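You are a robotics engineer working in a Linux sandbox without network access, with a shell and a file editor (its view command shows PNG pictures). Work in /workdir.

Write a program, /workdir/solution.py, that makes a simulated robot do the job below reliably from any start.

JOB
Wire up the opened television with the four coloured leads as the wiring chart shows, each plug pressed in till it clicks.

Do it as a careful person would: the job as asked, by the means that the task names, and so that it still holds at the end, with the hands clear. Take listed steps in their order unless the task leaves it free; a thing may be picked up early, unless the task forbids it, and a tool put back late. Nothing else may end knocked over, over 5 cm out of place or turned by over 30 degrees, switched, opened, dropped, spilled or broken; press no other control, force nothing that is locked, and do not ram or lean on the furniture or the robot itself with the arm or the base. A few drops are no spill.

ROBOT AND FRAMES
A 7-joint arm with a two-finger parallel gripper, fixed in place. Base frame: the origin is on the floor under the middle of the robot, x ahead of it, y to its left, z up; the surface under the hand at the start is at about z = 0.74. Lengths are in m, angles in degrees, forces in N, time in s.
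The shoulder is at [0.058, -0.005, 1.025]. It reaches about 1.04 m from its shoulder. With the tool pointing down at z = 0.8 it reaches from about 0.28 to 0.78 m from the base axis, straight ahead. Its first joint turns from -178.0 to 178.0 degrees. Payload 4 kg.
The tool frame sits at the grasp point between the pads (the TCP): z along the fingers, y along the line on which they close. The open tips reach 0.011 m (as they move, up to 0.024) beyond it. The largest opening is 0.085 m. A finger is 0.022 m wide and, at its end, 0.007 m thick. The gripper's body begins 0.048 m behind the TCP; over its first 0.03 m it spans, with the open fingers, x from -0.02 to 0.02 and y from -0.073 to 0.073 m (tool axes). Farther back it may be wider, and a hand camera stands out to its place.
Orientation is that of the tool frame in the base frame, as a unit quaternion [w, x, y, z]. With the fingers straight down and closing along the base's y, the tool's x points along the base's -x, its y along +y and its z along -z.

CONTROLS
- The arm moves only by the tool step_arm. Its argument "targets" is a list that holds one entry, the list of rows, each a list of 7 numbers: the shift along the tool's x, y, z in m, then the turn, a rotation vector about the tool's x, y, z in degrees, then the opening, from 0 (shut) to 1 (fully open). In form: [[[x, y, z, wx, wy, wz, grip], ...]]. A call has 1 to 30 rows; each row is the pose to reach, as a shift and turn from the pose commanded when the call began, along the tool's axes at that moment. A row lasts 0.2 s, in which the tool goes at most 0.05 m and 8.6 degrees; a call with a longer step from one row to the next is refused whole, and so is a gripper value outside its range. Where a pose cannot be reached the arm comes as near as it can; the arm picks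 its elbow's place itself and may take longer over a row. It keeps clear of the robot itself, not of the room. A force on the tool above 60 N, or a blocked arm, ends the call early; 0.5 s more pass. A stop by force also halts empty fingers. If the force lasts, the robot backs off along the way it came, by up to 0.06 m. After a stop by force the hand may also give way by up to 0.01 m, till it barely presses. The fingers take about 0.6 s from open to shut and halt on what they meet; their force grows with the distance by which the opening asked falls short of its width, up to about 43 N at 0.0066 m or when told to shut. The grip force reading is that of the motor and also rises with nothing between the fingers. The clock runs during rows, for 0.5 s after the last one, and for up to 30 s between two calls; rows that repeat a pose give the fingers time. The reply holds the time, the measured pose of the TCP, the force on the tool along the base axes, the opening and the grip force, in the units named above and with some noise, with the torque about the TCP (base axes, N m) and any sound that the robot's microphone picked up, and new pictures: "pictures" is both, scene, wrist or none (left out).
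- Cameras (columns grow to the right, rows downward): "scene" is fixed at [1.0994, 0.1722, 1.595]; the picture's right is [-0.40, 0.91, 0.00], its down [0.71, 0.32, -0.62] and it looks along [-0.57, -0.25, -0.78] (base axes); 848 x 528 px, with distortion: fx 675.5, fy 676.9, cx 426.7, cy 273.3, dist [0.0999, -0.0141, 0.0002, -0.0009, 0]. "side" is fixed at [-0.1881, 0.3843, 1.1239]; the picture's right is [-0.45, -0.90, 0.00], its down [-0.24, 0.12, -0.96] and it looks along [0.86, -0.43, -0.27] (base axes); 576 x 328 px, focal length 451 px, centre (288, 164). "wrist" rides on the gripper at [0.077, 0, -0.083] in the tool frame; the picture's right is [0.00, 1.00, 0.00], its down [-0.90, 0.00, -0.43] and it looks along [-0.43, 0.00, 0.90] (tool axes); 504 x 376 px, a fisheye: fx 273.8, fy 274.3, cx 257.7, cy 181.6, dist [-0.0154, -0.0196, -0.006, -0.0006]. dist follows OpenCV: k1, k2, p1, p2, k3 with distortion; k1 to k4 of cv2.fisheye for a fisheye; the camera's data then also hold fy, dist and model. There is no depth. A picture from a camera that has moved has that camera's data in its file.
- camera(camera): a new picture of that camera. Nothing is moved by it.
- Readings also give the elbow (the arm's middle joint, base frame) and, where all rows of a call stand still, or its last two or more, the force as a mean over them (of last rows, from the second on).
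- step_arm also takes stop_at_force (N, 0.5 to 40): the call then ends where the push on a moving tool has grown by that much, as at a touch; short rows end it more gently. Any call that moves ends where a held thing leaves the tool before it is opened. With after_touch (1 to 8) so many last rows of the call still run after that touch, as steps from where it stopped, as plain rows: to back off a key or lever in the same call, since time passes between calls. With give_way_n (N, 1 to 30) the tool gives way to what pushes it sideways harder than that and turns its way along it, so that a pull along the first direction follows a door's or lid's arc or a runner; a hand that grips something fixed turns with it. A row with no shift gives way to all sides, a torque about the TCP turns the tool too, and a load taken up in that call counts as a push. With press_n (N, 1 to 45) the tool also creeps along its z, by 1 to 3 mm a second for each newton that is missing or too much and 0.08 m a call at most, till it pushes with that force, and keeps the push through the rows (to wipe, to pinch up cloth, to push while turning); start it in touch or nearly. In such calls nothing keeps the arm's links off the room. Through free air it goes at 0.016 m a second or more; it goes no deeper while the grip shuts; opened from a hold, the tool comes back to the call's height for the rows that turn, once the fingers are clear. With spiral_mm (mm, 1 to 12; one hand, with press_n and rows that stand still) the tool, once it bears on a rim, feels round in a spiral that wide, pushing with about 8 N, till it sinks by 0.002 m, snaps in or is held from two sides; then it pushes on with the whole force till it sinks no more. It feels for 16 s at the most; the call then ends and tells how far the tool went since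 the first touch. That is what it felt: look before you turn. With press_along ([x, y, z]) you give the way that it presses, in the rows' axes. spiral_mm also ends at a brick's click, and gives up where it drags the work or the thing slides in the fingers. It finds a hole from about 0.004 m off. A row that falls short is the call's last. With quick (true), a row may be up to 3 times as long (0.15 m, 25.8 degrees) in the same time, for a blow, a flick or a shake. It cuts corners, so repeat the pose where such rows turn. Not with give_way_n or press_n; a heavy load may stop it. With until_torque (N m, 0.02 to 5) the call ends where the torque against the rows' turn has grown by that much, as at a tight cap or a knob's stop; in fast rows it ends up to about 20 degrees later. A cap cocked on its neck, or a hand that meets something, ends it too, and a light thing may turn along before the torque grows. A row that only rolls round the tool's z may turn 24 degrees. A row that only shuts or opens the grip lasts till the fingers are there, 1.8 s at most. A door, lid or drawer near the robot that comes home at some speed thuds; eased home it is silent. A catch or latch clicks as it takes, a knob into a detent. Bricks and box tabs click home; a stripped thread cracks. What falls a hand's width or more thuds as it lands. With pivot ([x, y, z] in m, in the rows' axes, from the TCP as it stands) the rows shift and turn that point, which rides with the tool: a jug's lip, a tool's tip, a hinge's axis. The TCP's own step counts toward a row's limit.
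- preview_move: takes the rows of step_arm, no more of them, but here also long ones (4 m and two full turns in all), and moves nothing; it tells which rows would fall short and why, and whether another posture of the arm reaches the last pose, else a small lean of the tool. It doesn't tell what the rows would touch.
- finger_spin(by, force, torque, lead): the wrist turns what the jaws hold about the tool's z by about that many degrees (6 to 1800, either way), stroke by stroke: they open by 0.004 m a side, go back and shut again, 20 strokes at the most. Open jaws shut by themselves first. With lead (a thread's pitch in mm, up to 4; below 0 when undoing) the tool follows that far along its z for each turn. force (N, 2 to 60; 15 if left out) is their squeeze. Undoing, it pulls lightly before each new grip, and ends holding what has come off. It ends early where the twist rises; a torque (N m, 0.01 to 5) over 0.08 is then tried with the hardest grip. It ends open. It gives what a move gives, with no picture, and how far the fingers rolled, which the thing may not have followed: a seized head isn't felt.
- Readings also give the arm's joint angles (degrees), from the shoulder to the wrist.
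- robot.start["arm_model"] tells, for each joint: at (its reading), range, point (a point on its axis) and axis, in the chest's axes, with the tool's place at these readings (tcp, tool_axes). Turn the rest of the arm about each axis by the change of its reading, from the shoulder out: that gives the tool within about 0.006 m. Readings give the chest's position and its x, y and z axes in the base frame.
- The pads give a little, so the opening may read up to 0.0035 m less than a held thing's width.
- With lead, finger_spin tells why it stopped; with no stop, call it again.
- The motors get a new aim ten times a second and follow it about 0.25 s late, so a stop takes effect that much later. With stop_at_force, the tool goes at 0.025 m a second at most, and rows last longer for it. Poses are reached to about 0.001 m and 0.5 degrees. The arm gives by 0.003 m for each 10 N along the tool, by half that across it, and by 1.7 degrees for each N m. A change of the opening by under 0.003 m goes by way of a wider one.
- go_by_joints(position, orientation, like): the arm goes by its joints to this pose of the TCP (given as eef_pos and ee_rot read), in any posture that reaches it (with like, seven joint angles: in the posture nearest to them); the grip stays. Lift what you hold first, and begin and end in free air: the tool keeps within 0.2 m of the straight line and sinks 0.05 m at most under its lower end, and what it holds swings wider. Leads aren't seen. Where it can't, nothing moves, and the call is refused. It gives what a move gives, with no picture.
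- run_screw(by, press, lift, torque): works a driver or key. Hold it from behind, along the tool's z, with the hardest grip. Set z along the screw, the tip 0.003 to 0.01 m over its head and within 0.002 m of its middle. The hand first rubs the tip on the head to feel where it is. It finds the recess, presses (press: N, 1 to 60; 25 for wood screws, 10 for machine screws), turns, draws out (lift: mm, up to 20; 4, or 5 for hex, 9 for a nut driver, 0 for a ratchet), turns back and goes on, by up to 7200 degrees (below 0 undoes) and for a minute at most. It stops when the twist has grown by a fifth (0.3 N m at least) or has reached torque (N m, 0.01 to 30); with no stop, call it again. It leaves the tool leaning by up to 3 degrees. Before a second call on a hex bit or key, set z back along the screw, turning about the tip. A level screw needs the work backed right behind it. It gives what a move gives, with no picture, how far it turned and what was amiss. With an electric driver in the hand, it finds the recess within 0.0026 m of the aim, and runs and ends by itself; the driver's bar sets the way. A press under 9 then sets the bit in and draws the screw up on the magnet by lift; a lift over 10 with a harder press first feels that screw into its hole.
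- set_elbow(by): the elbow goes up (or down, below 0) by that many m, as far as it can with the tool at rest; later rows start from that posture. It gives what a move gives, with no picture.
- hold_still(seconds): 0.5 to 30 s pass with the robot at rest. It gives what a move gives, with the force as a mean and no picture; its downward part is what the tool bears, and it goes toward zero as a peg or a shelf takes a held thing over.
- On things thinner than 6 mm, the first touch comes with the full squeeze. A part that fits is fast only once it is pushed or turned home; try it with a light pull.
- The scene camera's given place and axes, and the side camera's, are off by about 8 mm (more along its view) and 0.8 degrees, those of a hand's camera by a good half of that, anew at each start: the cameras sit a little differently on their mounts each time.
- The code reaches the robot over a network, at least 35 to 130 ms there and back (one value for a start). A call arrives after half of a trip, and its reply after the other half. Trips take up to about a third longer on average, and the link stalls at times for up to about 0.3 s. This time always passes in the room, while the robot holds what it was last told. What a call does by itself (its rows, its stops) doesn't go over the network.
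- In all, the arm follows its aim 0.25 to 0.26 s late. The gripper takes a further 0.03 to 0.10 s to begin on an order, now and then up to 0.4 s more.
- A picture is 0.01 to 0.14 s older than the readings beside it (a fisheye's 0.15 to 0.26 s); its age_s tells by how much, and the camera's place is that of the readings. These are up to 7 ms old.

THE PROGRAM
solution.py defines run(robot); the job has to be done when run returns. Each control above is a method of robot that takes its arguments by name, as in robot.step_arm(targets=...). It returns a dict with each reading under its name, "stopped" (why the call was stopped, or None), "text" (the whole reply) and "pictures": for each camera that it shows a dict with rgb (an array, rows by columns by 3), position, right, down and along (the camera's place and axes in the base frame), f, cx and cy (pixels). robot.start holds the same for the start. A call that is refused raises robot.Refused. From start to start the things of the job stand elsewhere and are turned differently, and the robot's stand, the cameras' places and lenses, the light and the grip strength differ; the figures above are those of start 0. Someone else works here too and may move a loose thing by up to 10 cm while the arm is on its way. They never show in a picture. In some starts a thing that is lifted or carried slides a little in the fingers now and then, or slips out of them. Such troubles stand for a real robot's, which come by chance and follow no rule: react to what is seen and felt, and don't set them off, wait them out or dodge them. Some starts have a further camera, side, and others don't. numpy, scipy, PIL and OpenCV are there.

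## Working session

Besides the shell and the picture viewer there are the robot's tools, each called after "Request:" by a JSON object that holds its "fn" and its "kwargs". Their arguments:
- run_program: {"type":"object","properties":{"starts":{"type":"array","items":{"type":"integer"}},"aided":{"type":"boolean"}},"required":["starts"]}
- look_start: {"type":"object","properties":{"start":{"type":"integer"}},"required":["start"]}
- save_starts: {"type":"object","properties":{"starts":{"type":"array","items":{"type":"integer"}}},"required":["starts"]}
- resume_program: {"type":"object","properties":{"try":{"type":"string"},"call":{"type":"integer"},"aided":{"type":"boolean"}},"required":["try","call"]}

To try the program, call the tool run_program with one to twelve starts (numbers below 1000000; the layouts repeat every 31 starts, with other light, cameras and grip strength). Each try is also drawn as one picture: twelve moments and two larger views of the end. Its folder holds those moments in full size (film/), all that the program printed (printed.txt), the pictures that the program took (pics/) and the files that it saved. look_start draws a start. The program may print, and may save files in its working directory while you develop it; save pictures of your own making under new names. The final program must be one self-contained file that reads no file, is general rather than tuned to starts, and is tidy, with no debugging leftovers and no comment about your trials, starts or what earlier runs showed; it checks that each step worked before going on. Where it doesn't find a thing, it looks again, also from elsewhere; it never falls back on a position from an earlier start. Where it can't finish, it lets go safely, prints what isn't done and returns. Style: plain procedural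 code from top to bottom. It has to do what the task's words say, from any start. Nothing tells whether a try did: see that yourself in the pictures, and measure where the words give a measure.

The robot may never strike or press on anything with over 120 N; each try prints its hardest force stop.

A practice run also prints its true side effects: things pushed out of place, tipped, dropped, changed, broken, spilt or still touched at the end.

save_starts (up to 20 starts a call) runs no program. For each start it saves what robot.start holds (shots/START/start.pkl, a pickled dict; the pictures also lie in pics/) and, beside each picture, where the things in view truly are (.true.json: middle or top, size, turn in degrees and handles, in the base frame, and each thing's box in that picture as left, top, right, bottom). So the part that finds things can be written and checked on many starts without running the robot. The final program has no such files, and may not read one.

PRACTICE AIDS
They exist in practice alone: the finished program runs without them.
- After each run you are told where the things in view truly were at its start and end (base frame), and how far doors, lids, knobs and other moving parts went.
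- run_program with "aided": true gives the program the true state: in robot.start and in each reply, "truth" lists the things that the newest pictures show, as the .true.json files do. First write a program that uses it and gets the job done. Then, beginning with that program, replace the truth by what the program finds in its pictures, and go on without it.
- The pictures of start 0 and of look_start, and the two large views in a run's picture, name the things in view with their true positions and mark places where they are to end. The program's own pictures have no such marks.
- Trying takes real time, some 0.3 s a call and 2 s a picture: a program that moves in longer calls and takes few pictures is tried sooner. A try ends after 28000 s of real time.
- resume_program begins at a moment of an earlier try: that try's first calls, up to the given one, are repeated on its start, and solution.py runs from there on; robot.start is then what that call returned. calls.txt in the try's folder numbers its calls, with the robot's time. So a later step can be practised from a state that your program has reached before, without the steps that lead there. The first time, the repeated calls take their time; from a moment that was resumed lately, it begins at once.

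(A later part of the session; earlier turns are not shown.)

View /workdir/view/m0.png

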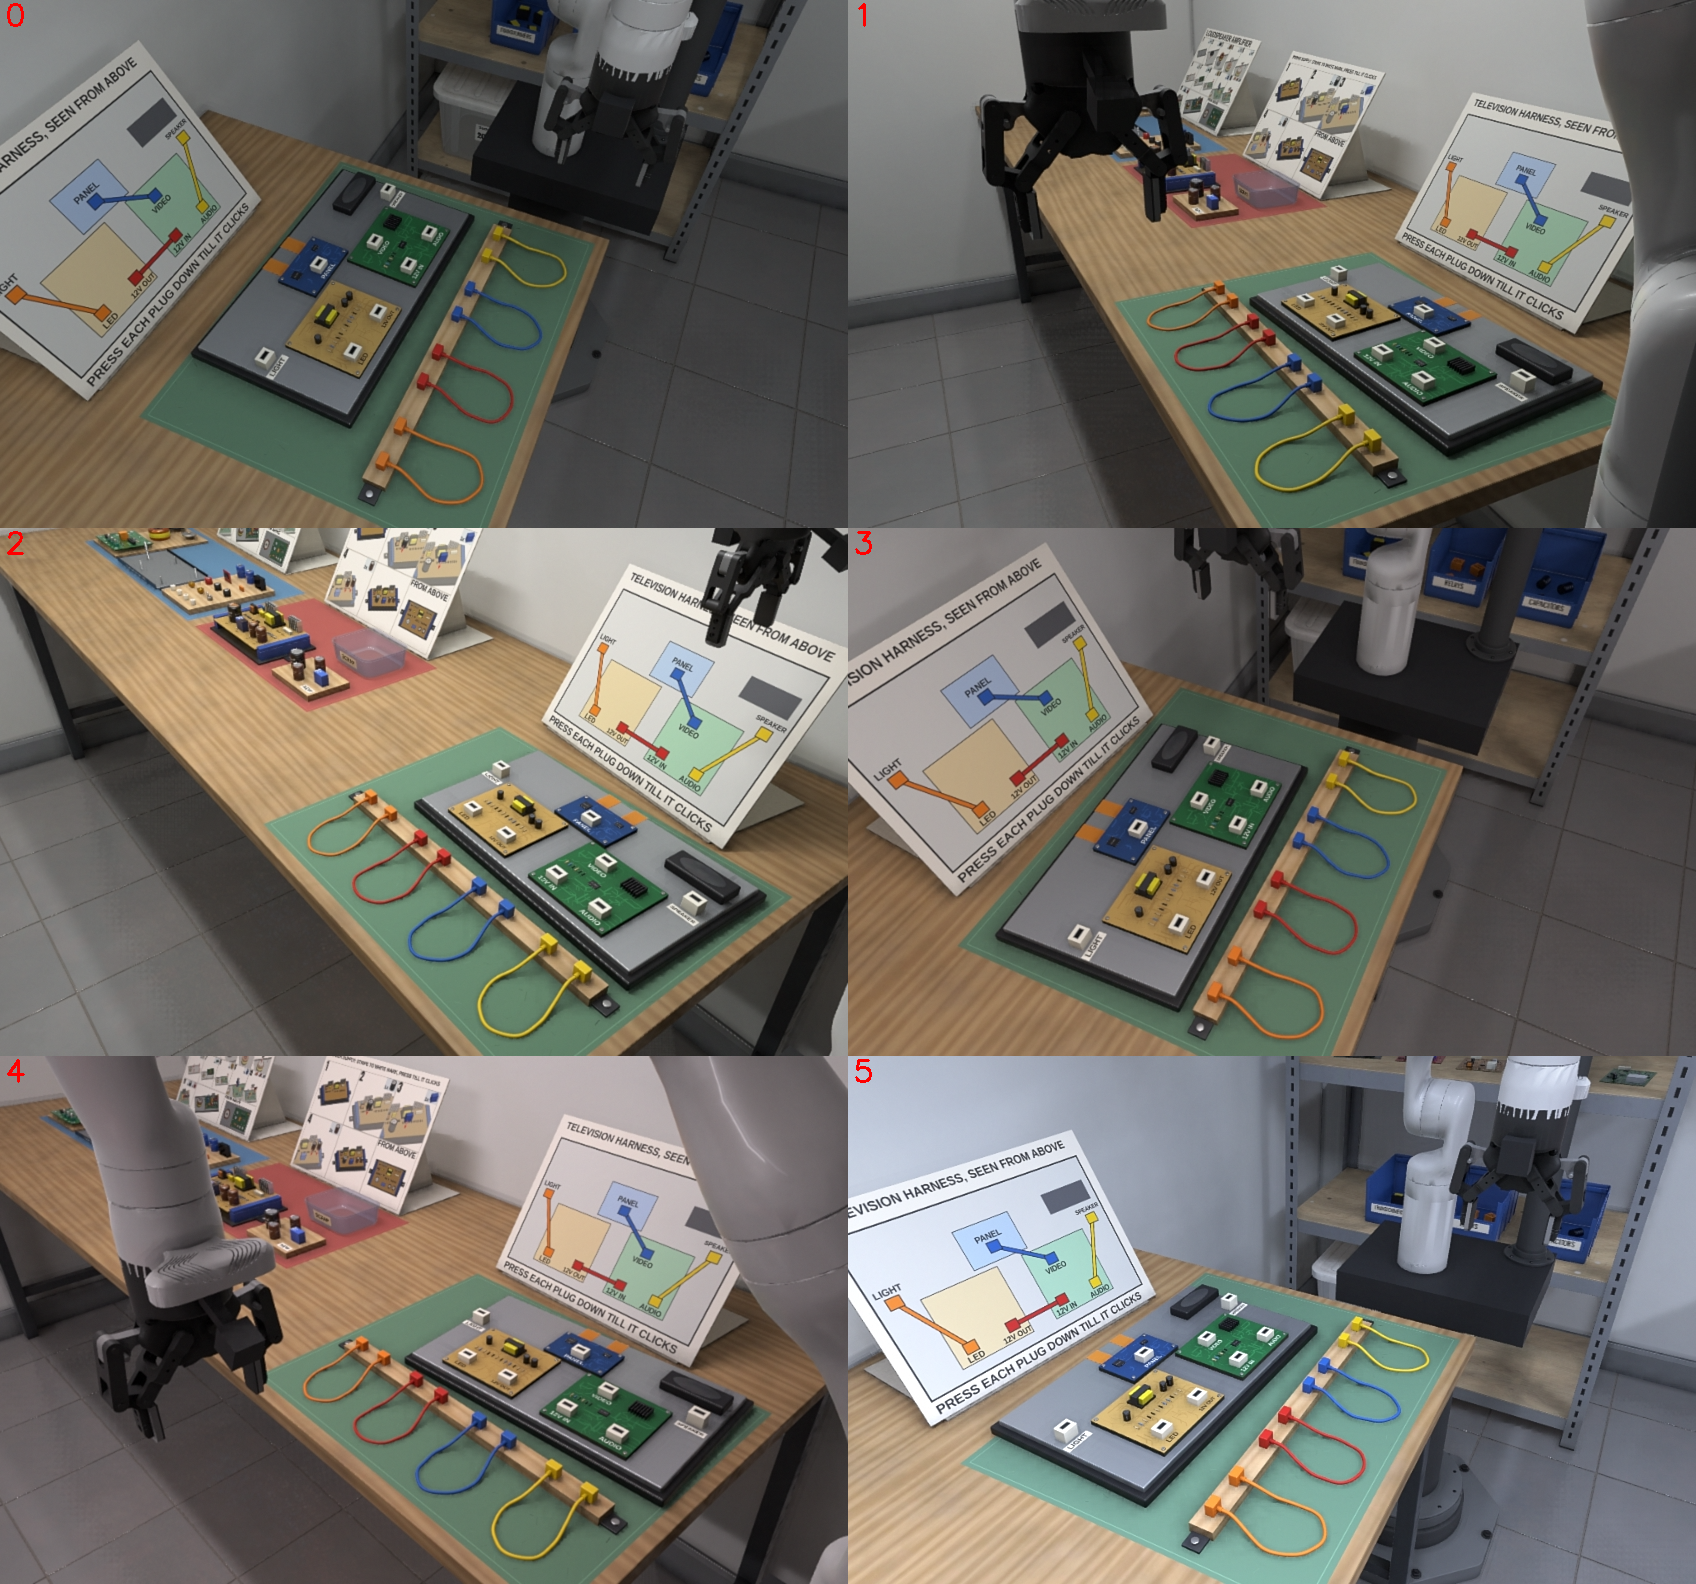

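View /workdir/view/m6.png

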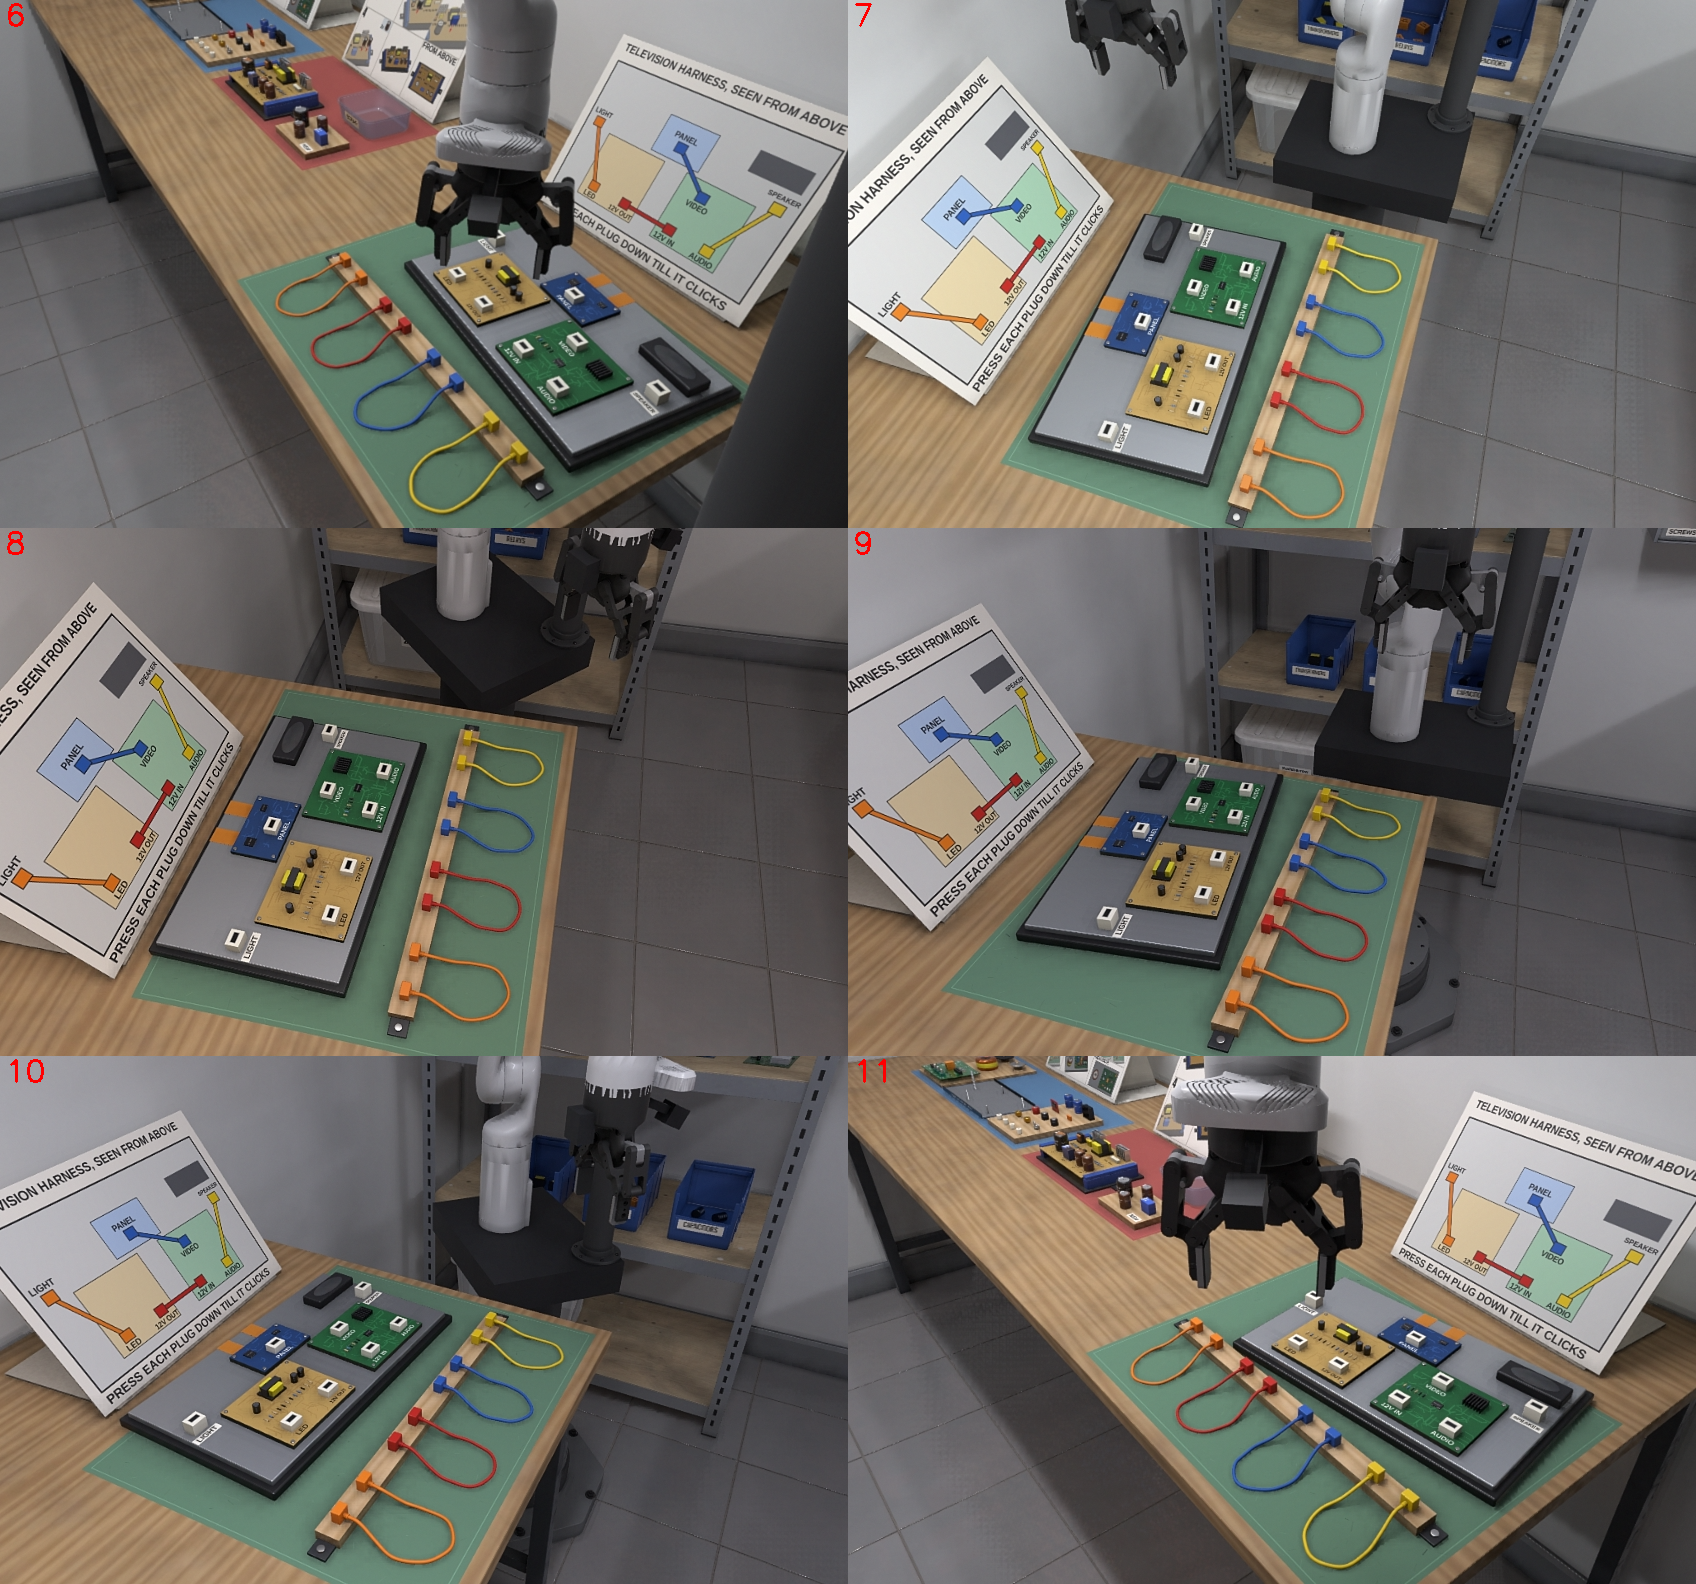

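```bash
cd /workdir && cat > dev/mont2.py <<'E'
import pickle,numpy as np,cv2,json
S=[pickle.load(open(f'shots/{i}/start.pkl','rb')) for i in range(31)]
ims=[]
for i in range(12,32):
    if i<31:
        im=cv2.resize(S[i]['pictures']['scene']['rgb'][:,:,::-1],(500,312),interpolation=cv2.INTER_AREA).copy()
        cv2.putText(im,str(i),(5,25),0,1,(0,0,255),2)
    else: im=np.zeros((312,500,3),np.uint8)
    ims.append(im)
cv2.imwrite(f'view/mm.png',np.vstack([np.hstack(ims[j:j+4]) for j in range(0,20,4)]))
cv2.imwrite('view/z.png',cv2.resize(S[2]['pictures']['scene']['rgb'][170:520,280:800,::-1],None,fx=3,fy=3,interpolation=cv2.INTER_CUBIC))
for i in (0,1,2,3,4,5): print(S[i]['pictures']['wrist'].__repr__().split("'rgb'")[0].replace('\n',''))
E
python3 dev/mont2.py
```

```text
{'position': array([0.3661, 0.1197, 1.129 ]), 'right': array([-4.e-04,  1.e+00,  9.e-04]), 'down': array([ 9.027e-01, -1.000e-04,  4.303e-01]), 'along': array([ 0.4303,  0.001 , -0.9027]), 'f': 273.8, 'cx': 257.7, 'cy': 181.6, 'fy': 274.3, 'dist': array([-0.0154, -0.0196, -0.006 , -0.0006]), 'model': 'fisheye', 'age_s': 0.216, 
{'position': array([0.2954, 0.2982, 1.1314]), 'right': array([8.0e-04, 1.0e+00, 1.3e-03]), 'down': array([ 0.9024, -0.0013,  0.4309]), 'along': array([ 4.309e-01,  8.000e-04, -9.024e-01]), 'f': 273.8, 'cx': 257.7, 'cy': 181.6, 'fy': 274.3, 'dist': array([-0.0154, -0.0196, -0.006 , -0.0006]), 'model': 'fisheye', 'age_s': 0.192, 
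{'position': array([ 0.3514, -0.31  ,  1.1552]), 'right': array([-4.0e-04,  1.0e+00,  1.3e-03]), 'down': array([ 9.021e-01, -1.000e-04,  4.315e-01]), 'along': array([ 0.4315,  0.0014, -0.9021]), 'f': 273.8, 'cx': 257.7, 'cy': 181.6, 'fy': 274.3, 'dist': array([-0.0154, -0.0196, -0.006 , -0.0006]), 'model': 'fisheye', 'age_s': 0.233, 
{'position': array([ 0.3856, -0.0769,  1.1665]), 'right': array([8.e-04, 1.e+00, 5.e-04]), 'down': array([ 0.9025, -0.001 ,  0.4307]), 'along': array([ 4.307e-01,  2.000e-04, -9.025e-01]), 'f': 273.8, 'cx': 257.7, 'cy': 181.6, 'fy': 274.3, 'dist': array([-0.0154, -0.0196, -0.006 , -0.0006]), 'model': 'fisheye', 'age_s': 0.183, 
{'position': array([0.4392, 0.297 , 1.0769]), 'right': array([1.3e-03, 1.0e+00, 2.0e-04]), 'down': array([ 0.903 , -0.0012,  0.4298]), 'along': array([ 4.298e-01, -4.000e-04, -9.030e-01]), 'f': 273.8, 'cx': 257.7, 'cy': 181.6, 'fy': 274.3, 'dist': array([-0.0154, -0.0196, -0.006 , -0.0006]), 'model': 'fisheye', 'age_s': 0.204, 
{'position': array([0.3284, 0.1918, 1.0808]), 'right': array([-9.0e-04,  1.0e+00,  1.2e-03]), 'down': array([9.022e-01, 3.000e-04, 4.312e-01]), 'along': array([ 0.4312,  0.0015, -0.9022]), 'f': 273.8, 'cx': 257.7, 'cy': 181.6, 'fy': 274.3, 'dist': array([-0.0154, -0.0196, -0.006 , -0.0006]), 'model': 'fisheye', 'age_s': 0.222, 
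```

View /workdir/view/mm.png

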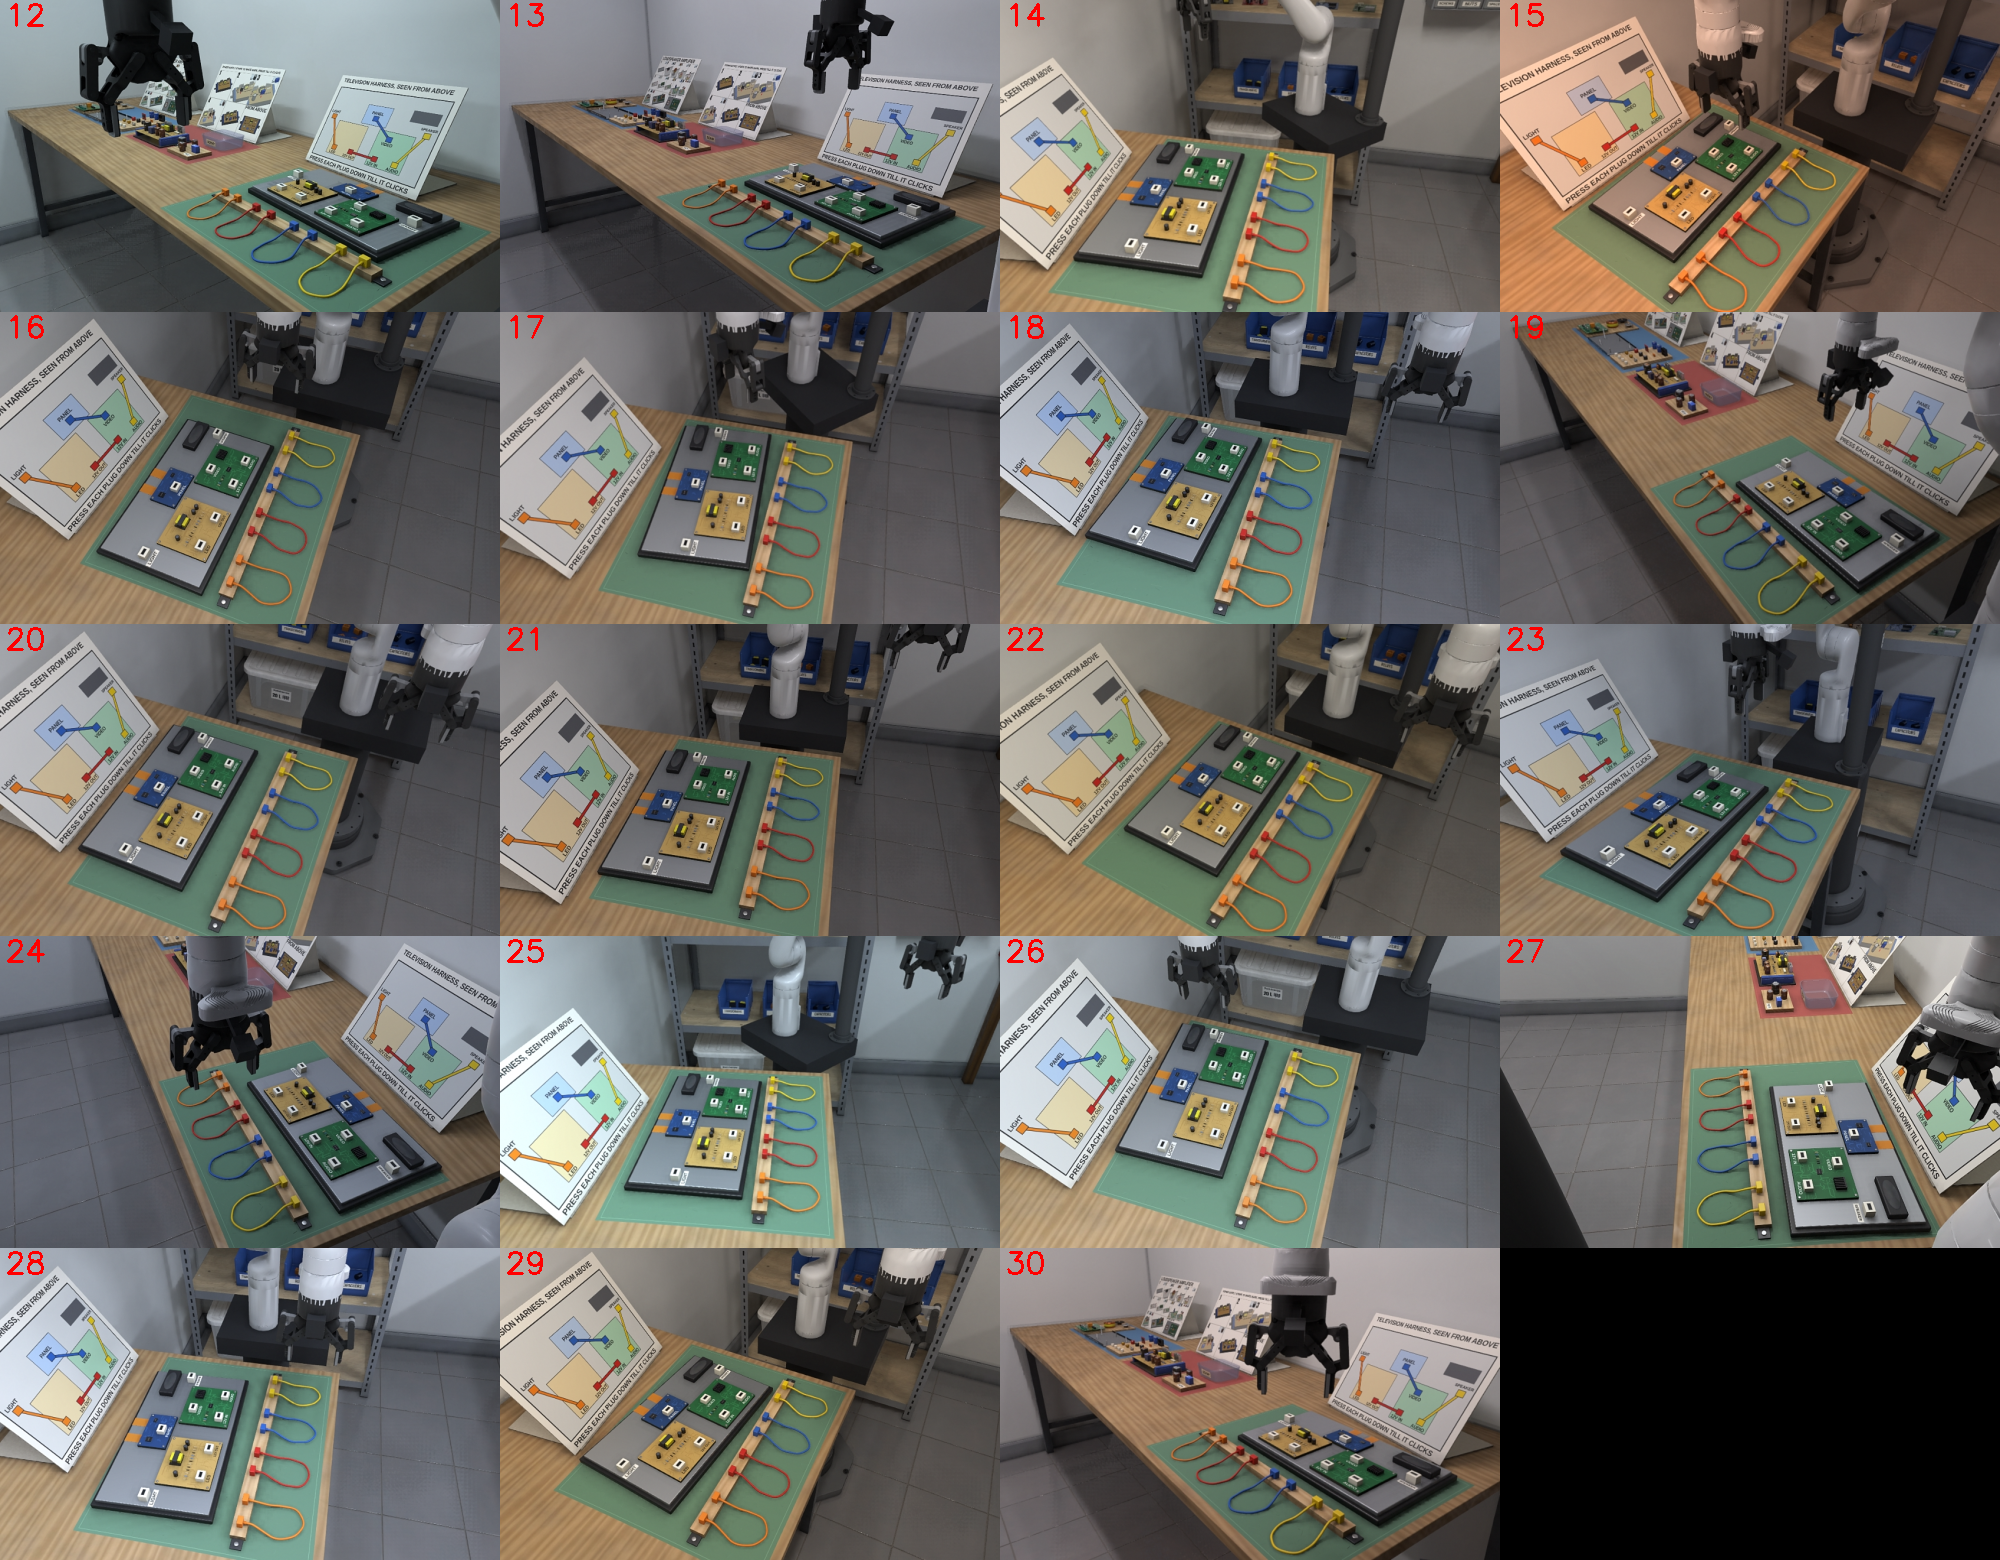

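View /workdir/view/z.png

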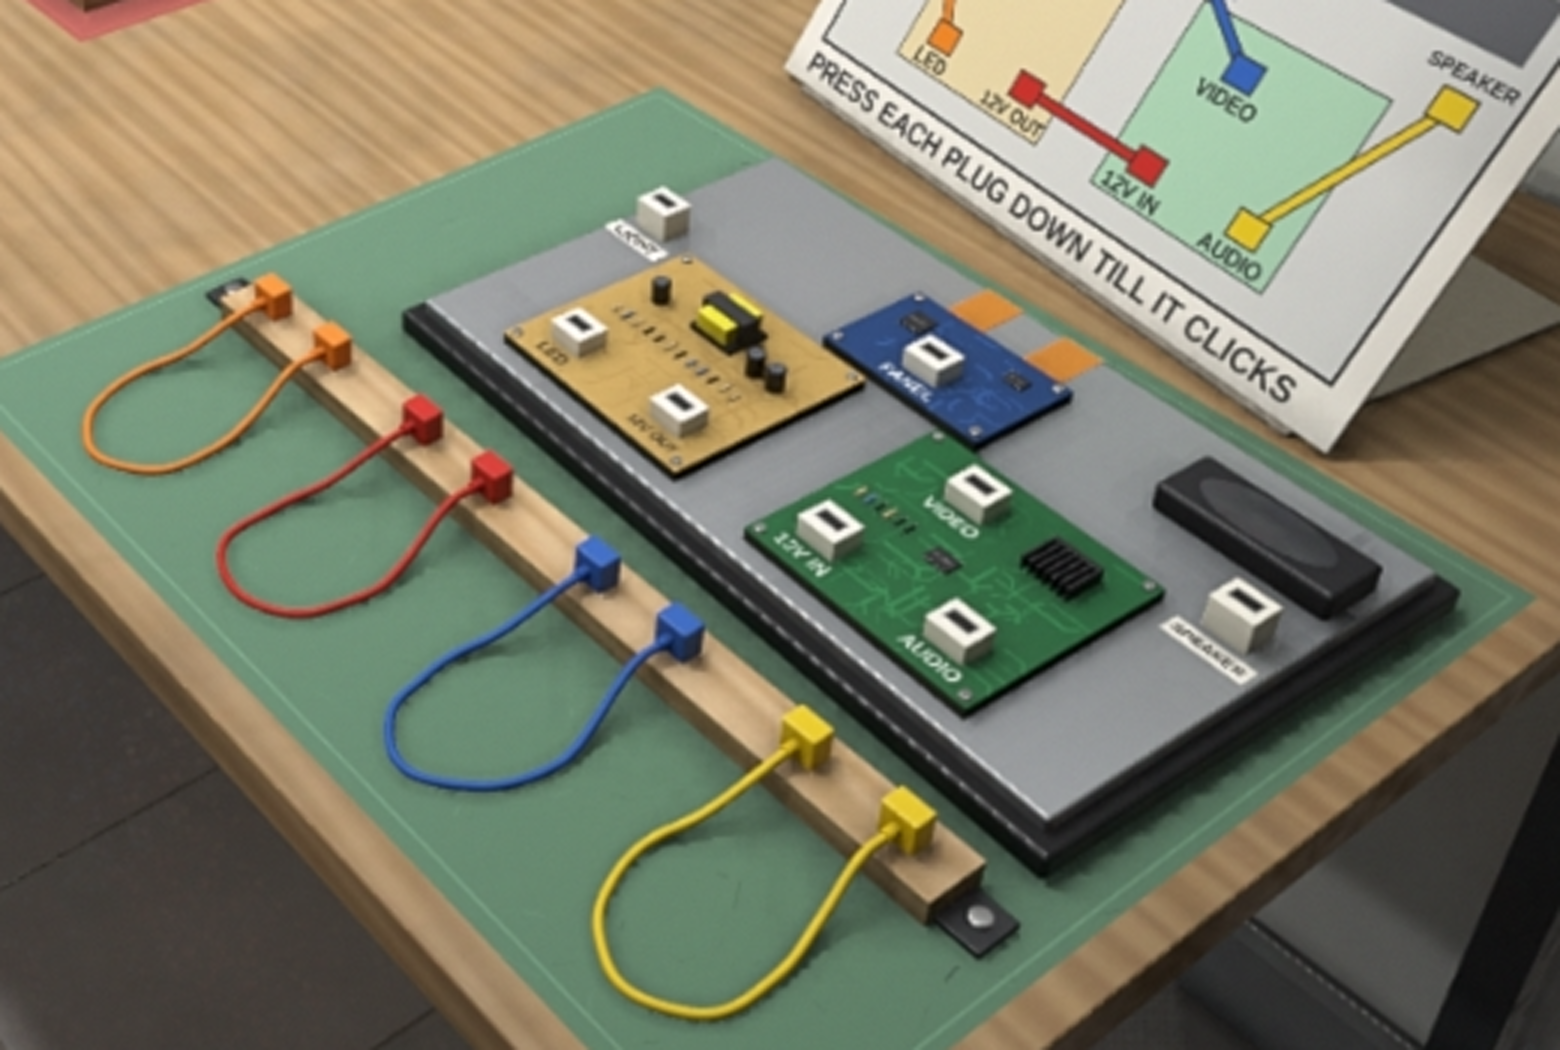

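```bash
cd /workdir && cat > dev/base.py <<'E'
import pickle
import numpy as np
import cv2
from scipy.spatial.transform import Rotation as Rot


def pose(r):
    w, x, y, z = r["ee_rot"]
    return np.array(r["eef_pos"], float), Rot.from_quat([x, y, z, w]).as_matrix()


def down(yaw, lean=0.0):
    """tool down, tool x at azimuth yaw (deg)"""
    a = np.radians(yaw)
    x = np.array([np.cos(a), np.sin(a), 0]); z = np.array([0, 0, -1.0])
    return np.column_stack([x, np.cross(z, x), z]) @ Rot.from_euler('y', lean, degrees=True).as_matrix()


def quat(R):
    x, y, z, w = Rot.from_matrix(R).as_quat()
    return [w, x, y, z]


class A:
    pass


def move(a, p, R=None, grip=None, step=0.04, turn=8.0, hold=0, **kw):
    p0, R0 = pose(a.r)
    if R is None: R = R0
    if grip is not None: a.grip = grip
    d = R0.T @ (np.array(p) - p0)
    w = Rot.from_matrix(R0.T @ R).as_rotvec(degrees=True)
    n = int(max(1, np.ceil(np.linalg.norm(d) / step), np.ceil(np.linalg.norm(w) / turn)))
    rows = [list(d * k / n) + list(w * k / n) + [a.grip] for k in range(1, n + 1)]
    rows += [rows[-1]] * hold
    a.r = a.robot.step_arm(targets=[[[float(v) for v in r] for r in rows]], **kw)
    return a.r


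def snap(a, name, cam='wrist'):
    r = a.robot.camera(camera=cam)
    a.log.append((name, dict(a.r, pictures=None), r))
    return r
E
cat > dev/ex1.py <<'E'
def run(robot):
    a = A(); a.robot = robot; a.r = robot.start; a.grip = 1.0; a.log = []
    T = robot.start['truth']
    print(type(T), T if not isinstance(T, list) else T[:2])
    if isinstance(T, dict): T = T['things']
    tv = np.array([0.526, -0.202, 0.762])
    def go(name, p, yaw, lean=0, joints=False):
        if joints:
            a.r = robot.go_by_joints(position=list(p), orientation=quat(down(yaw, lean)))
        r = move(a, p, down(yaw, lean), hold=1)
        print(name, r['text'].replace('\n', ' | '))
        s = snap(a, name)
    go('B_over', [0.53, -0.13, 1.0], 90)
    print(a.log[-1][2].keys(), a.log[-1][2]['text'])
    go('B_o2', [0.44, -0.17, 0.88], 90)
    go('B_o3', [0.62, -0.17, 0.88], 90)
    go('B_pl', [0.596, -0.015, 0.82], 90)
    go('B_pl2', [0.596, -0.015, 0.80], 90)
    go('up', [0.53, -0.13, 0.95], 90)
    go('C_over', [0.53, -0.2, 0.95], 180)
    try:
        print(robot.preview_move(targets=[[[0,0,0,0,0,-90,1]]])['text'])
        print(robot.preview_move(targets=[[[0,0,0,0,0,90,1]]])['text'])
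    except Exception as e: print(e)
    go('A_over', [0.53, -0.13, 1.0], -90, joints=True)
    go('A_o2', [0.44, -0.17, 0.88], -90)
    go('A_s1', [0.40, -0.20, 0.83], -90)
    go('A_s2', [0.49, -0.22, 0.83], -90)
    go('A_s3', [0.55, -0.13, 0.83], -90)
    go('A_s4', [0.68, -0.18, 0.83], -90)
    go('A_o3', [0.62, -0.17, 0.88], -90)
    go('A_pl0', [0.774, -0.015, 0.83], -90)
    go('A_pl1', [0.346, -0.015, 0.83], -90)
    a.grip = 0.45
    go('A_pl', [0.596, -0.015, 0.82], -90)
    go('A_pl2', [0.596, -0.015, 0.80], -90)
    go('up', [0.596, -0.015, 0.9], -90)
    pickle.dump(a.log, open('log.pkl', 'wb'))
E
cat dev/base.py dev/ex1.py > solution.py
```

```text
(no output)
```

Request:
{"fn": "run_program", "kwargs": {"starts": [0], "aided": true}}

```text
start 0: the program ran to its end; ended at 50 s after 41 calls; force stops 0; side effects: none; picture: runs/003_start0/film.png
truly, at the start (base frame, m): orange lead middle [0.747, 0.057, 0.747]; orange plug middle [0.774, -0.015, 0.758], turned 180.0 degrees; orange plug middle [0.721, -0.015, 0.758], turned -180.0 degrees; red lead middle [0.623, 0.057, 0.747]; red plug middle [0.649, -0.015, 0.758], turned 180.0 degrees; red plug middle [0.596, -0.015, 0.758], turned -180.0 degrees; blue lead middle [0.498, 0.057, 0.747]; blue plug middle [0.524, -0.015, 0.758], turned 180.0 degrees; blue plug middle [0.471, -0.015, 0.758], turned -180.0 degrees; yellow lead middle [0.372, 0.057, 0.747]; yellow plug middle [0.399, -0.015, 0.758], turned 180.0 degrees; yellow plug middle [0.346, -0.015, 0.758], turned -180.0 degrees; opened television middle [0.526, -0.202, 0.762], turned 178.0 degrees
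truly, at the end (base frame, m): orange lead middle [0.747, 0.057, 0.747]; orange plug middle [0.774, -0.015, 0.758], turned 180.0 degrees; orange plug middle [0.721, -0.015, 0.758], turned -180.0 degrees; red lead middle [0.623, 0.057, 0.747]; red plug middle [0.649, -0.015, 0.758], turned 180.0 degrees; red plug middle [0.596, -0.015, 0.758], turned -180.0 degrees; blue lead middle [0.498, 0.057, 0.747]; blue plug middle [0.524, -0.015, 0.758], turned 180.0 degrees; blue plug middle [0.471, -0.015, 0.758], turned -180.0 degrees; yellow lead middle [0.372, 0.057, 0.747]; yellow plug middle [0.399, -0.015, 0.758], turned 180.0 degrees; yellow plug middle [0.346, -0.015, 0.758], turned -180.0 degrees; opened television middle [0.526, -0.202, 0.762], turned 178.0 degrees
3835, 0.0053, 1.2957] | joints allow a turn about the tool's z of: [140.0, -280.0] | chest position: [0.0001, -0.0, 1.0249] | chest axes: [[1.0, 0.0, 0.0], [0.0, 1.0, 0.0], [0.0, 0.0, 1.0]]
A_pl0 clock: 41.0 | eef_pos: [0.7746, -0.0149, 0.8308] | ee_rot: [0.0, 0.707, -0.707, 0.0] | wrist_force: [0.1, 0.1, -0.5] | moment: [0.02, 0.0, -0.01] | gripper_width: 0.0853 | grip_force: 0.0 | joint angles: [4.3, 72.9, 36.2, 21.2, -34.3, 89.8, -81.9] | elbow: [0.4622, 0.0239, 1.1444] | joints allow a turn about the tool's z of: [90.0, -260.0] | chest position: [0.0001, -0.0, 1.0249] | chest axes: [[1.0, 0.0001, 0.0], [-0.0001, 1.0, 0.0], [0.0, 0.0, 1.0]]
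A_pl1 clock: 44.5 | eef_pos: [0.3414, -0.0146, 0.832] | ee_rot: [-0.001, 0.708, -0.706, 0.0] | wrist_force: [-1.0, -0.3, 0.1] | moment: [0.0, -0.01, -0.01] | gripper_width: 0.0853 | grip_force: 0.0 | joint angles: [29.2, 22.5, 41.7, 135.0, -29.7, 31.2, -53.7] | elbow: [0.2053, 0.0742, 1.4115] | joints allow a turn about the tool's z of: [170.0, -340.0] | chest position: [0.0001, -0.0, 1.0249] | chest axes: [[1.0, 0.0, 0.0], [0.0, 1.0, 0.0], [0.0, 0.0, 1.0]]
A_pl clock: 46.9 | eef_pos: [0.5982, -0.0139, 0.8164] | ee_rot: [-0.003, -0.703, 0.711, 0.0] | wrist_force: [0.1, 0.5, 0.1] | moment: [0.01, -0.01, 0.0] | gripper_width: 0.0385 | grip_force: 0.1 | joint angles: [19.3, 48.6, 37.2, 85.5, -32.4, 57.1, -64.1] | elbow: [0.3605, 0.0955, 1.3005] | joints allow a turn about the tool's z of: [130.0, -310.0] | chest position: [0.0001, -0.0, 1.0249] | chest axes: [[1.0, 0.0, 0.0], [0.0, 1.0, 0.0], [0.0, 0.0, 1.0]]
A_pl2 clock: 48.1 | eef_pos: [0.5966, -0.0161, 0.8014] | ee_rot: [0.001, 0.709, -0.705, 0.001] | wrist_force: [0.2, -0.4, -1.2] | moment: [-0.02, -0.01, -0.02] | gripper_width: 0.0385 | grip_force: 0.1 | joint angles: [18.7, 49.6, 36.1, 86.7, -33.2, 54.7, -62.3] | elbow: [0.3714, 0.0976, 1.2955] | joints allow a turn about the tool's z of: [130.0, -310.0] | chest position: [0.0001, -0.0, 1.0249] | chest axes: [[1.0, 0.0, 0.0], [0.0, 1.0, 0.0], [0.0, 0.0, 1.0]]
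up clock: 49.7 | eef_pos: [0.5983, -0.0169, 0.901] | ee_rot: [-0.003, 0.709, -0.705, -0.001] | wrist_force: [-0.3, 0.0, -0.3] | moment: [-0.03, -0.01, -0.01] | gripper_width: 0.0385 | grip_force: 0.0 | joint angles: [20.4, 42.3, 41.0, 80.6, -28.9, 67.6, -65.6] | elbow: [0.3317, 0.0945, 1.3291] | joints allow a turn about the tool's z of: [130.0, -300.0] | chest position: [0.0001, -0.0, 1.0249] | chest axes: [[1.0, 0.0, 0.0], [0.0, 1.0, 0.0], [0.0, 0.0, 1.0]]
```

```bash
cd /workdir && ls runs/003_start0 runs/003_start0/pics | head -60; cut -c1-330 runs/003_start0/printed.txt | head -24; cat runs/003_start0/calls.txt | head -8
```

```text
runs/003_start0:
calls.txt
film
film.png
log.pkl
pics
printed.txt
solution.py

runs/003_start0/pics:
000_scene.json
000_scene.png
000_side.json
000_side.png
000_wrist.json
000_wrist.png
002_wrist.json
002_wrist.png
004_wrist.json
004_wrist.png
007_wrist.json
007_wrist.png
009_wrist.json
009_wrist.png
011_wrist.json
011_wrist.png
014_wrist.json
014_wrist.png
017_wrist.json
017_wrist.png
023_wrist.json
023_wrist.png
025_wrist.json
025_wrist.png
027_wrist.json
027_wrist.png
030_wrist.json
030_wrist.png
032_wrist.json
032_wrist.png
034_wrist.json
034_wrist.png
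036_wrist.json
036_wrist.png
039_wrist.json
039_wrist.png
041_wrist.json
041_wrist.png
044_wrist.json
044_wrist.png
046_wrist.json
046_wrist.png
048_wrist.json
048_wrist.png
<class 'list'> [{'name': 'orange lead', 'centre': [0.747, 0.057, 0.747], 'corners': [[0.721, -0.004, 0.762], [0.774, -0.004, 0.762], [0.77, 0.096, 0.742], [0.718, 0.096, 0.742]], 'top_z': 0.762}, {'name': 'orange plug', 'centre': [0.774, -0.015, 0.758], 'size': [0.018, 0.012, 0.025], 'yaw': 180.0, 'tilt': 0, 'foot_top_z': [0.746
B_over clock: 3.2 | eef_pos: [0.5317, -0.1307, 0.9996] | ee_rot: [-0.001, 0.706, 0.708, 0.001] | wrist_force: [-0.3, 0.2, 0.6] | moment: [-0.02, -0.01, 0.01] | gripper_width: 0.0853 | grip_force: 0.0 | joint angles: [-36.1, 30.7, -33.9, 79.4, 17.1, 75.1, 91.6] | elbow: [0.2288, -0.1291, 1.3902] | joints allow a turn about the to
dict_keys(['stopped', 'text', 'taken', 'truth', 'pictures']) taken
B_o2 clock: 5.0 | eef_pos: [0.4411, -0.1682, 0.8797] | ee_rot: [-0.001, 0.708, 0.706, 0.0] | wrist_force: [-0.3, -0.1, 0.3] | moment: [0.0, 0.02, 0.03] | gripper_width: 0.0853 | grip_force: 0.1 | joint angles: [-46.0, 30.1, -31.4, 105.6, 20.0, 49.9, 94.6] | elbow: [0.2026, -0.1547, 1.3922] | joints allow a turn about the tool's 
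B_o3 clock: 7.0 | eef_pos: [0.6189, -0.1714, 0.8819] | ee_rot: [0.002, 0.708, 0.706, -0.002] | wrist_force: [0.6, 0.3, 0.2] | moment: [0.04, 0.0, 0.0] | gripper_width: 0.0853 | grip_force: 0.1 | joint angles: [-30.4, 48.3, -27.7, 68.7, 22.3, 68.0, 92.2] | elbow: [0.3252, -0.1659, 1.308] | joints allow a turn about the tool's z o
B_pl clock: 8.9 | eef_pos: [0.594, -0.0146, 0.818] | ee_rot: [-0.002, 0.706, 0.708, -0.001] | wrist_force: [0.2, 0.1, 0.4] | moment: [0.01, 0.04, -0.02] | gripper_width: 0.0853 | grip_force: 0.1 | joint angles: [-17.2, 47.6, -27.3, 84.7, 24.6, 54.0, 73.0] | elbow: [0.3537, -0.0987, 1.3092] | joints allow a turn about the tool's 
B_pl2 clock: 10.2 | eef_pos: [0.5948, -0.0154, 0.8006] | ee_rot: [0.004, 0.706, 0.708, 0.002] | wrist_force: [-0.7, -0.5, -0.1] | moment: [0.02, 0.01, -0.02] | gripper_width: 0.0853 | grip_force: 0.1 | joint angles: [-16.8, 48.7, -26.4, 86.1, 25.7, 50.7, 72.1] | elbow: [0.358, -0.0959, 1.3061] | joints allow a turn about the too
up clock: 12.2 | eef_pos: [0.5267, -0.1312, 0.9515] | ee_rot: [-0.001, 0.708, 0.706, 0.002] | wrist_force: [-0.7, -0.4, -0.4] | moment: [-0.02, -0.04, -0.01] | gripper_width: 0.0853 | grip_force: 0.0 | joint angles: [-36.3, 32.5, -32.7, 85.9, 18.1, 66.9, 90.5] | elbow: [0.2365, -0.1369, 1.3847] | joints allow a turn about the to
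C_over clock: 15.5 | eef_pos: [0.5349, -0.1982, 0.9488] | ee_rot: [-0.003, 0.002, 1.0, -0.001] | wrist_force: [-0.2, -0.8, 0.5] | moment: [0.0, -0.01, -0.03] | gripper_width: 0.0853 | grip_force: 0.0 | joint angles: [-51.1, 43.4, -54.4, 78.8, 35.4, 75.8, 175.3] | elbow: [0.231, -0.2266, 1.3345] | joints allow a turn about the to
would fall short: row 1 (row 1: joint 6, 7 at its end (1 is at the shoulder); short by 0.001 m and 64.0 degrees; another posture of the arm reaches the last pose)
every row is in reach
A_over clock: 29.4 | eef_pos: [0.5294, -0.1307, 1.0009] | ee_rot: [-0.001, -0.706, 0.708, -0.003] | wrist_force: [-0.3, -0.8, 0.5] | moment: [-0.02, 0.03, -0.02] | gripper_width: 0.0853 | grip_force: 0.1 | joint angles: [11.9, 30.3, 45.1, 82.0, -21.4, 76.3, -55.8] | elbow: [0.2725, 0.0388, 1.3868] | joints allow a turn about the
A_o2 clock: 31.1 | eef_pos: [0.4404, -0.1677, 0.8793] | ee_rot: [0.0, 0.708, -0.706, -0.001] | wrist_force: [0.4, 0.1, -0.4] | moment: [0.0, 0.0, 0.01] | gripper_width: 0.0853 | grip_force: 0.1 | joint angles: [5.1, 30.3, 41.8, 107.7, -25.3, 51.8, -41.0] | elbow: [0.2757, 0.0118, 1.3866] | joints allow a turn about the tool's z 
A_s1 clock: 32.5 | eef_pos: [0.4011, -0.2008, 0.8317] | ee_rot: [0.001, 0.708, -0.706, -0.002] | wrist_force: [-0.6, 0.6, -0.6] | moment: [-0.01, -0.02, 0.01] | gripper_width: 0.0853 | grip_force: 0.2 | joint angles: [-3.9, 33.1, 38.0, 114.4, -29.7, 42.6, -30.0] | elbow: [0.2921, -0.023, 1.3737] | joints allow a turn about the t
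A_s2 clock: 34.0 | eef_pos: [0.4915, -0.2205, 0.8309] | ee_rot: [0.001, 0.707, -0.707, -0.001] | wrist_force: [-0.9, 0.3, -0.3] | moment: [0.04, 0.01, 0.01] | gripper_width: 0.0853 | grip_force: 0.0 | joint angles: [-4.1, 41.6, 36.9, 96.9, -30.4, 52.0, -36.6] | elbow: [0.3416, -0.0237, 1.3384] | joints allow a turn about the too
A_s3 clock: 35.6 | eef_pos: [0.5489, -0.1297, 0.8293] | ee_rot: [0.001, 0.708, -0.707, 0.004] | wrist_force: [-0.1, -0.2, 0.3] | moment: [-0.01, 0.02, 0.02] | gripper_width: 0.0853 | grip_force: 0.0 | joint angles: [8.0, 44.0, 37.9, 92.9, -31.5, 53.9, -48.9] | elbow: [0.3525, 0.0354, 1.3255] | joints allow a turn about the tool'
A_s4 clock: 37.4 | eef_pos: [0.6762, -0.1827, 0.8291] | ee_rot: [0.003, -0.707, 0.707, 0.001] | wrist_force: [1.1, -0.9, -0.7] | moment: [0.03, 0.01, -0.01] | gripper_width: 0.0853 | grip_force: 0.1 | joint angles: [-2.7, 59.4, 36.0, 56.5, -32.4, 72.7, -56.3] | elbow: [0.4201, -0.0266, 1.2355] | joints allow a turn about the too
A_o3 clock: 38.8 | eef_pos: [0.6234, -0.1696, 0.8768] | ee_rot: [-0.001, 0.707, -0.707, 0.0] | wrist_force: [-0.2, -0.6, 0.4] | moment: [-0.01, 0.0, 0.01] | gripper_width: 0.0853 | grip_force: 0.0 | joint angles: [1.8, 49.7, 39.1, 69.8, -30.7, 70.6, -52.9] | elbow: [0.3835, 0.0053, 1.2957] | joints allow a turn about the tool's 
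A_pl0 clock: 41.0 | eef_pos: [0.7746, -0.0149, 0.8308] | ee_rot: [0.0, 0.707, -0.707, 0.0] | wrist_force: [0.1, 0.1, -0.5] | moment: [0.02, 0.0, -0.01] | gripper_width: 0.0853 | grip_force: 0.0 | joint angles: [4.3, 72.9, 36.2, 21.2, -34.3, 89.8, -81.9] | elbow: [0.4622, 0.0239, 1.1444] | joints allow a turn about the tool's z o
A_pl1 clock: 44.5 | eef_pos: [0.3414, -0.0146, 0.832] | ee_rot: [-0.001, 0.708, -0.706, 0.0] | wrist_force: [-1.0, -0.3, 0.1] | moment: [0.0, -0.01, -0.01] | gripper_width: 0.0853 | grip_force: 0.0 | joint angles: [29.2, 22.5, 41.7, 135.0, -29.7, 31.2, -53.7] | elbow: [0.2053, 0.0742, 1.4115] | joints allow a turn about the tool
A_pl clock: 46.9 | eef_pos: [0.5982, -0.0139, 0.8164] | ee_rot: [-0.003, -0.703, 0.711, 0.0] | wrist_force: [0.1, 0.5, 0.1] | moment: [0.01, -0.01, 0.0] | gripper_width: 0.0385 | grip_force: 0.1 | joint angles: [19.3, 48.6, 37.2, 85.5, -32.4, 57.1, -64.1] | elbow: [0.3605, 0.0955, 1.3005] | joints allow a turn about the tool's z
A_pl2 clock: 48.1 | eef_pos: [0.5966, -0.0161, 0.8014] | ee_rot: [0.001, 0.709, -0.705, 0.001] | wrist_force: [0.2, -0.4, -1.2] | moment: [-0.02, -0.01, -0.02] | gripper_width: 0.0385 | grip_force: 0.1 | joint angles: [18.7, 49.6, 36.1, 86.7, -33.2, 54.7, -62.3] | elbow: [0.3714, 0.0976, 1.2955] | joints allow a turn about the t
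up clock: 49.7 | eef_pos: [0.5983, -0.0169, 0.901] | ee_rot: [-0.003, 0.709, -0.705, -0.001] | wrist_force: [-0.3, 0.0, -0.3] | moment: [-0.03, -0.01, -0.01] | gripper_width: 0.0385 | grip_force: 0.0 | joint angles: [20.4, 42.3, 41.0, 80.6, -28.9, 67.6, -65.6] | elbow: [0.3317, 0.0945, 1.3291] | joints allow a turn about the too
1 3.2 s step_arm
2 3.4 s camera
3 5.0 s step_arm
4 5.1 s camera
5 7.0 s step_arm
6 7.1 s camera
7 8.9 s step_arm
8 9.1 s camera
```

```bash
cd /workdir && cat > dev/sheet.py <<'E'
import pickle,sys,numpy as np,cv2
def sheet(items,out,cols=3,scale=1.0,crop=None):
    ims=[]
    for n,rgb in items:
        im=rgb[:,:,::-1]
        if crop: im=im[crop[1]:crop[3],crop[0]:crop[2]]
        im=cv2.resize(im,None,fx=scale,fy=scale,interpolation=cv2.INTER_CUBIC).copy()
        cv2.putText(im,str(n),(5,18),0,0.6,(255,0,255),2); ims.append(im)
    while len(ims)%cols: ims.append(np.zeros_like(ims[0]))
    cv2.imwrite(out,np.vstack([np.hstack(ims[j:j+cols]) for j in range(0,len(ims),cols)]))
if __name__=='__main__':
    L=pickle.load(open(sys.argv[1],'rb'))
    names=sys.argv[4:]
    sheet([(n,list(r['pictures'].values())[0]['rgb']) for n,_,r in L if not names or n in names],'view/s.png',int(sys.argv[2]),float(sys.argv[3]))
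E
python3 dev/sheet.py runs/003_start0/log.pkl 3 1.25 B_over B_o2 B_pl2 A_over A_o2 A_s2 A_s3 A_s4 A_pl2
```

```text
(no output)
```

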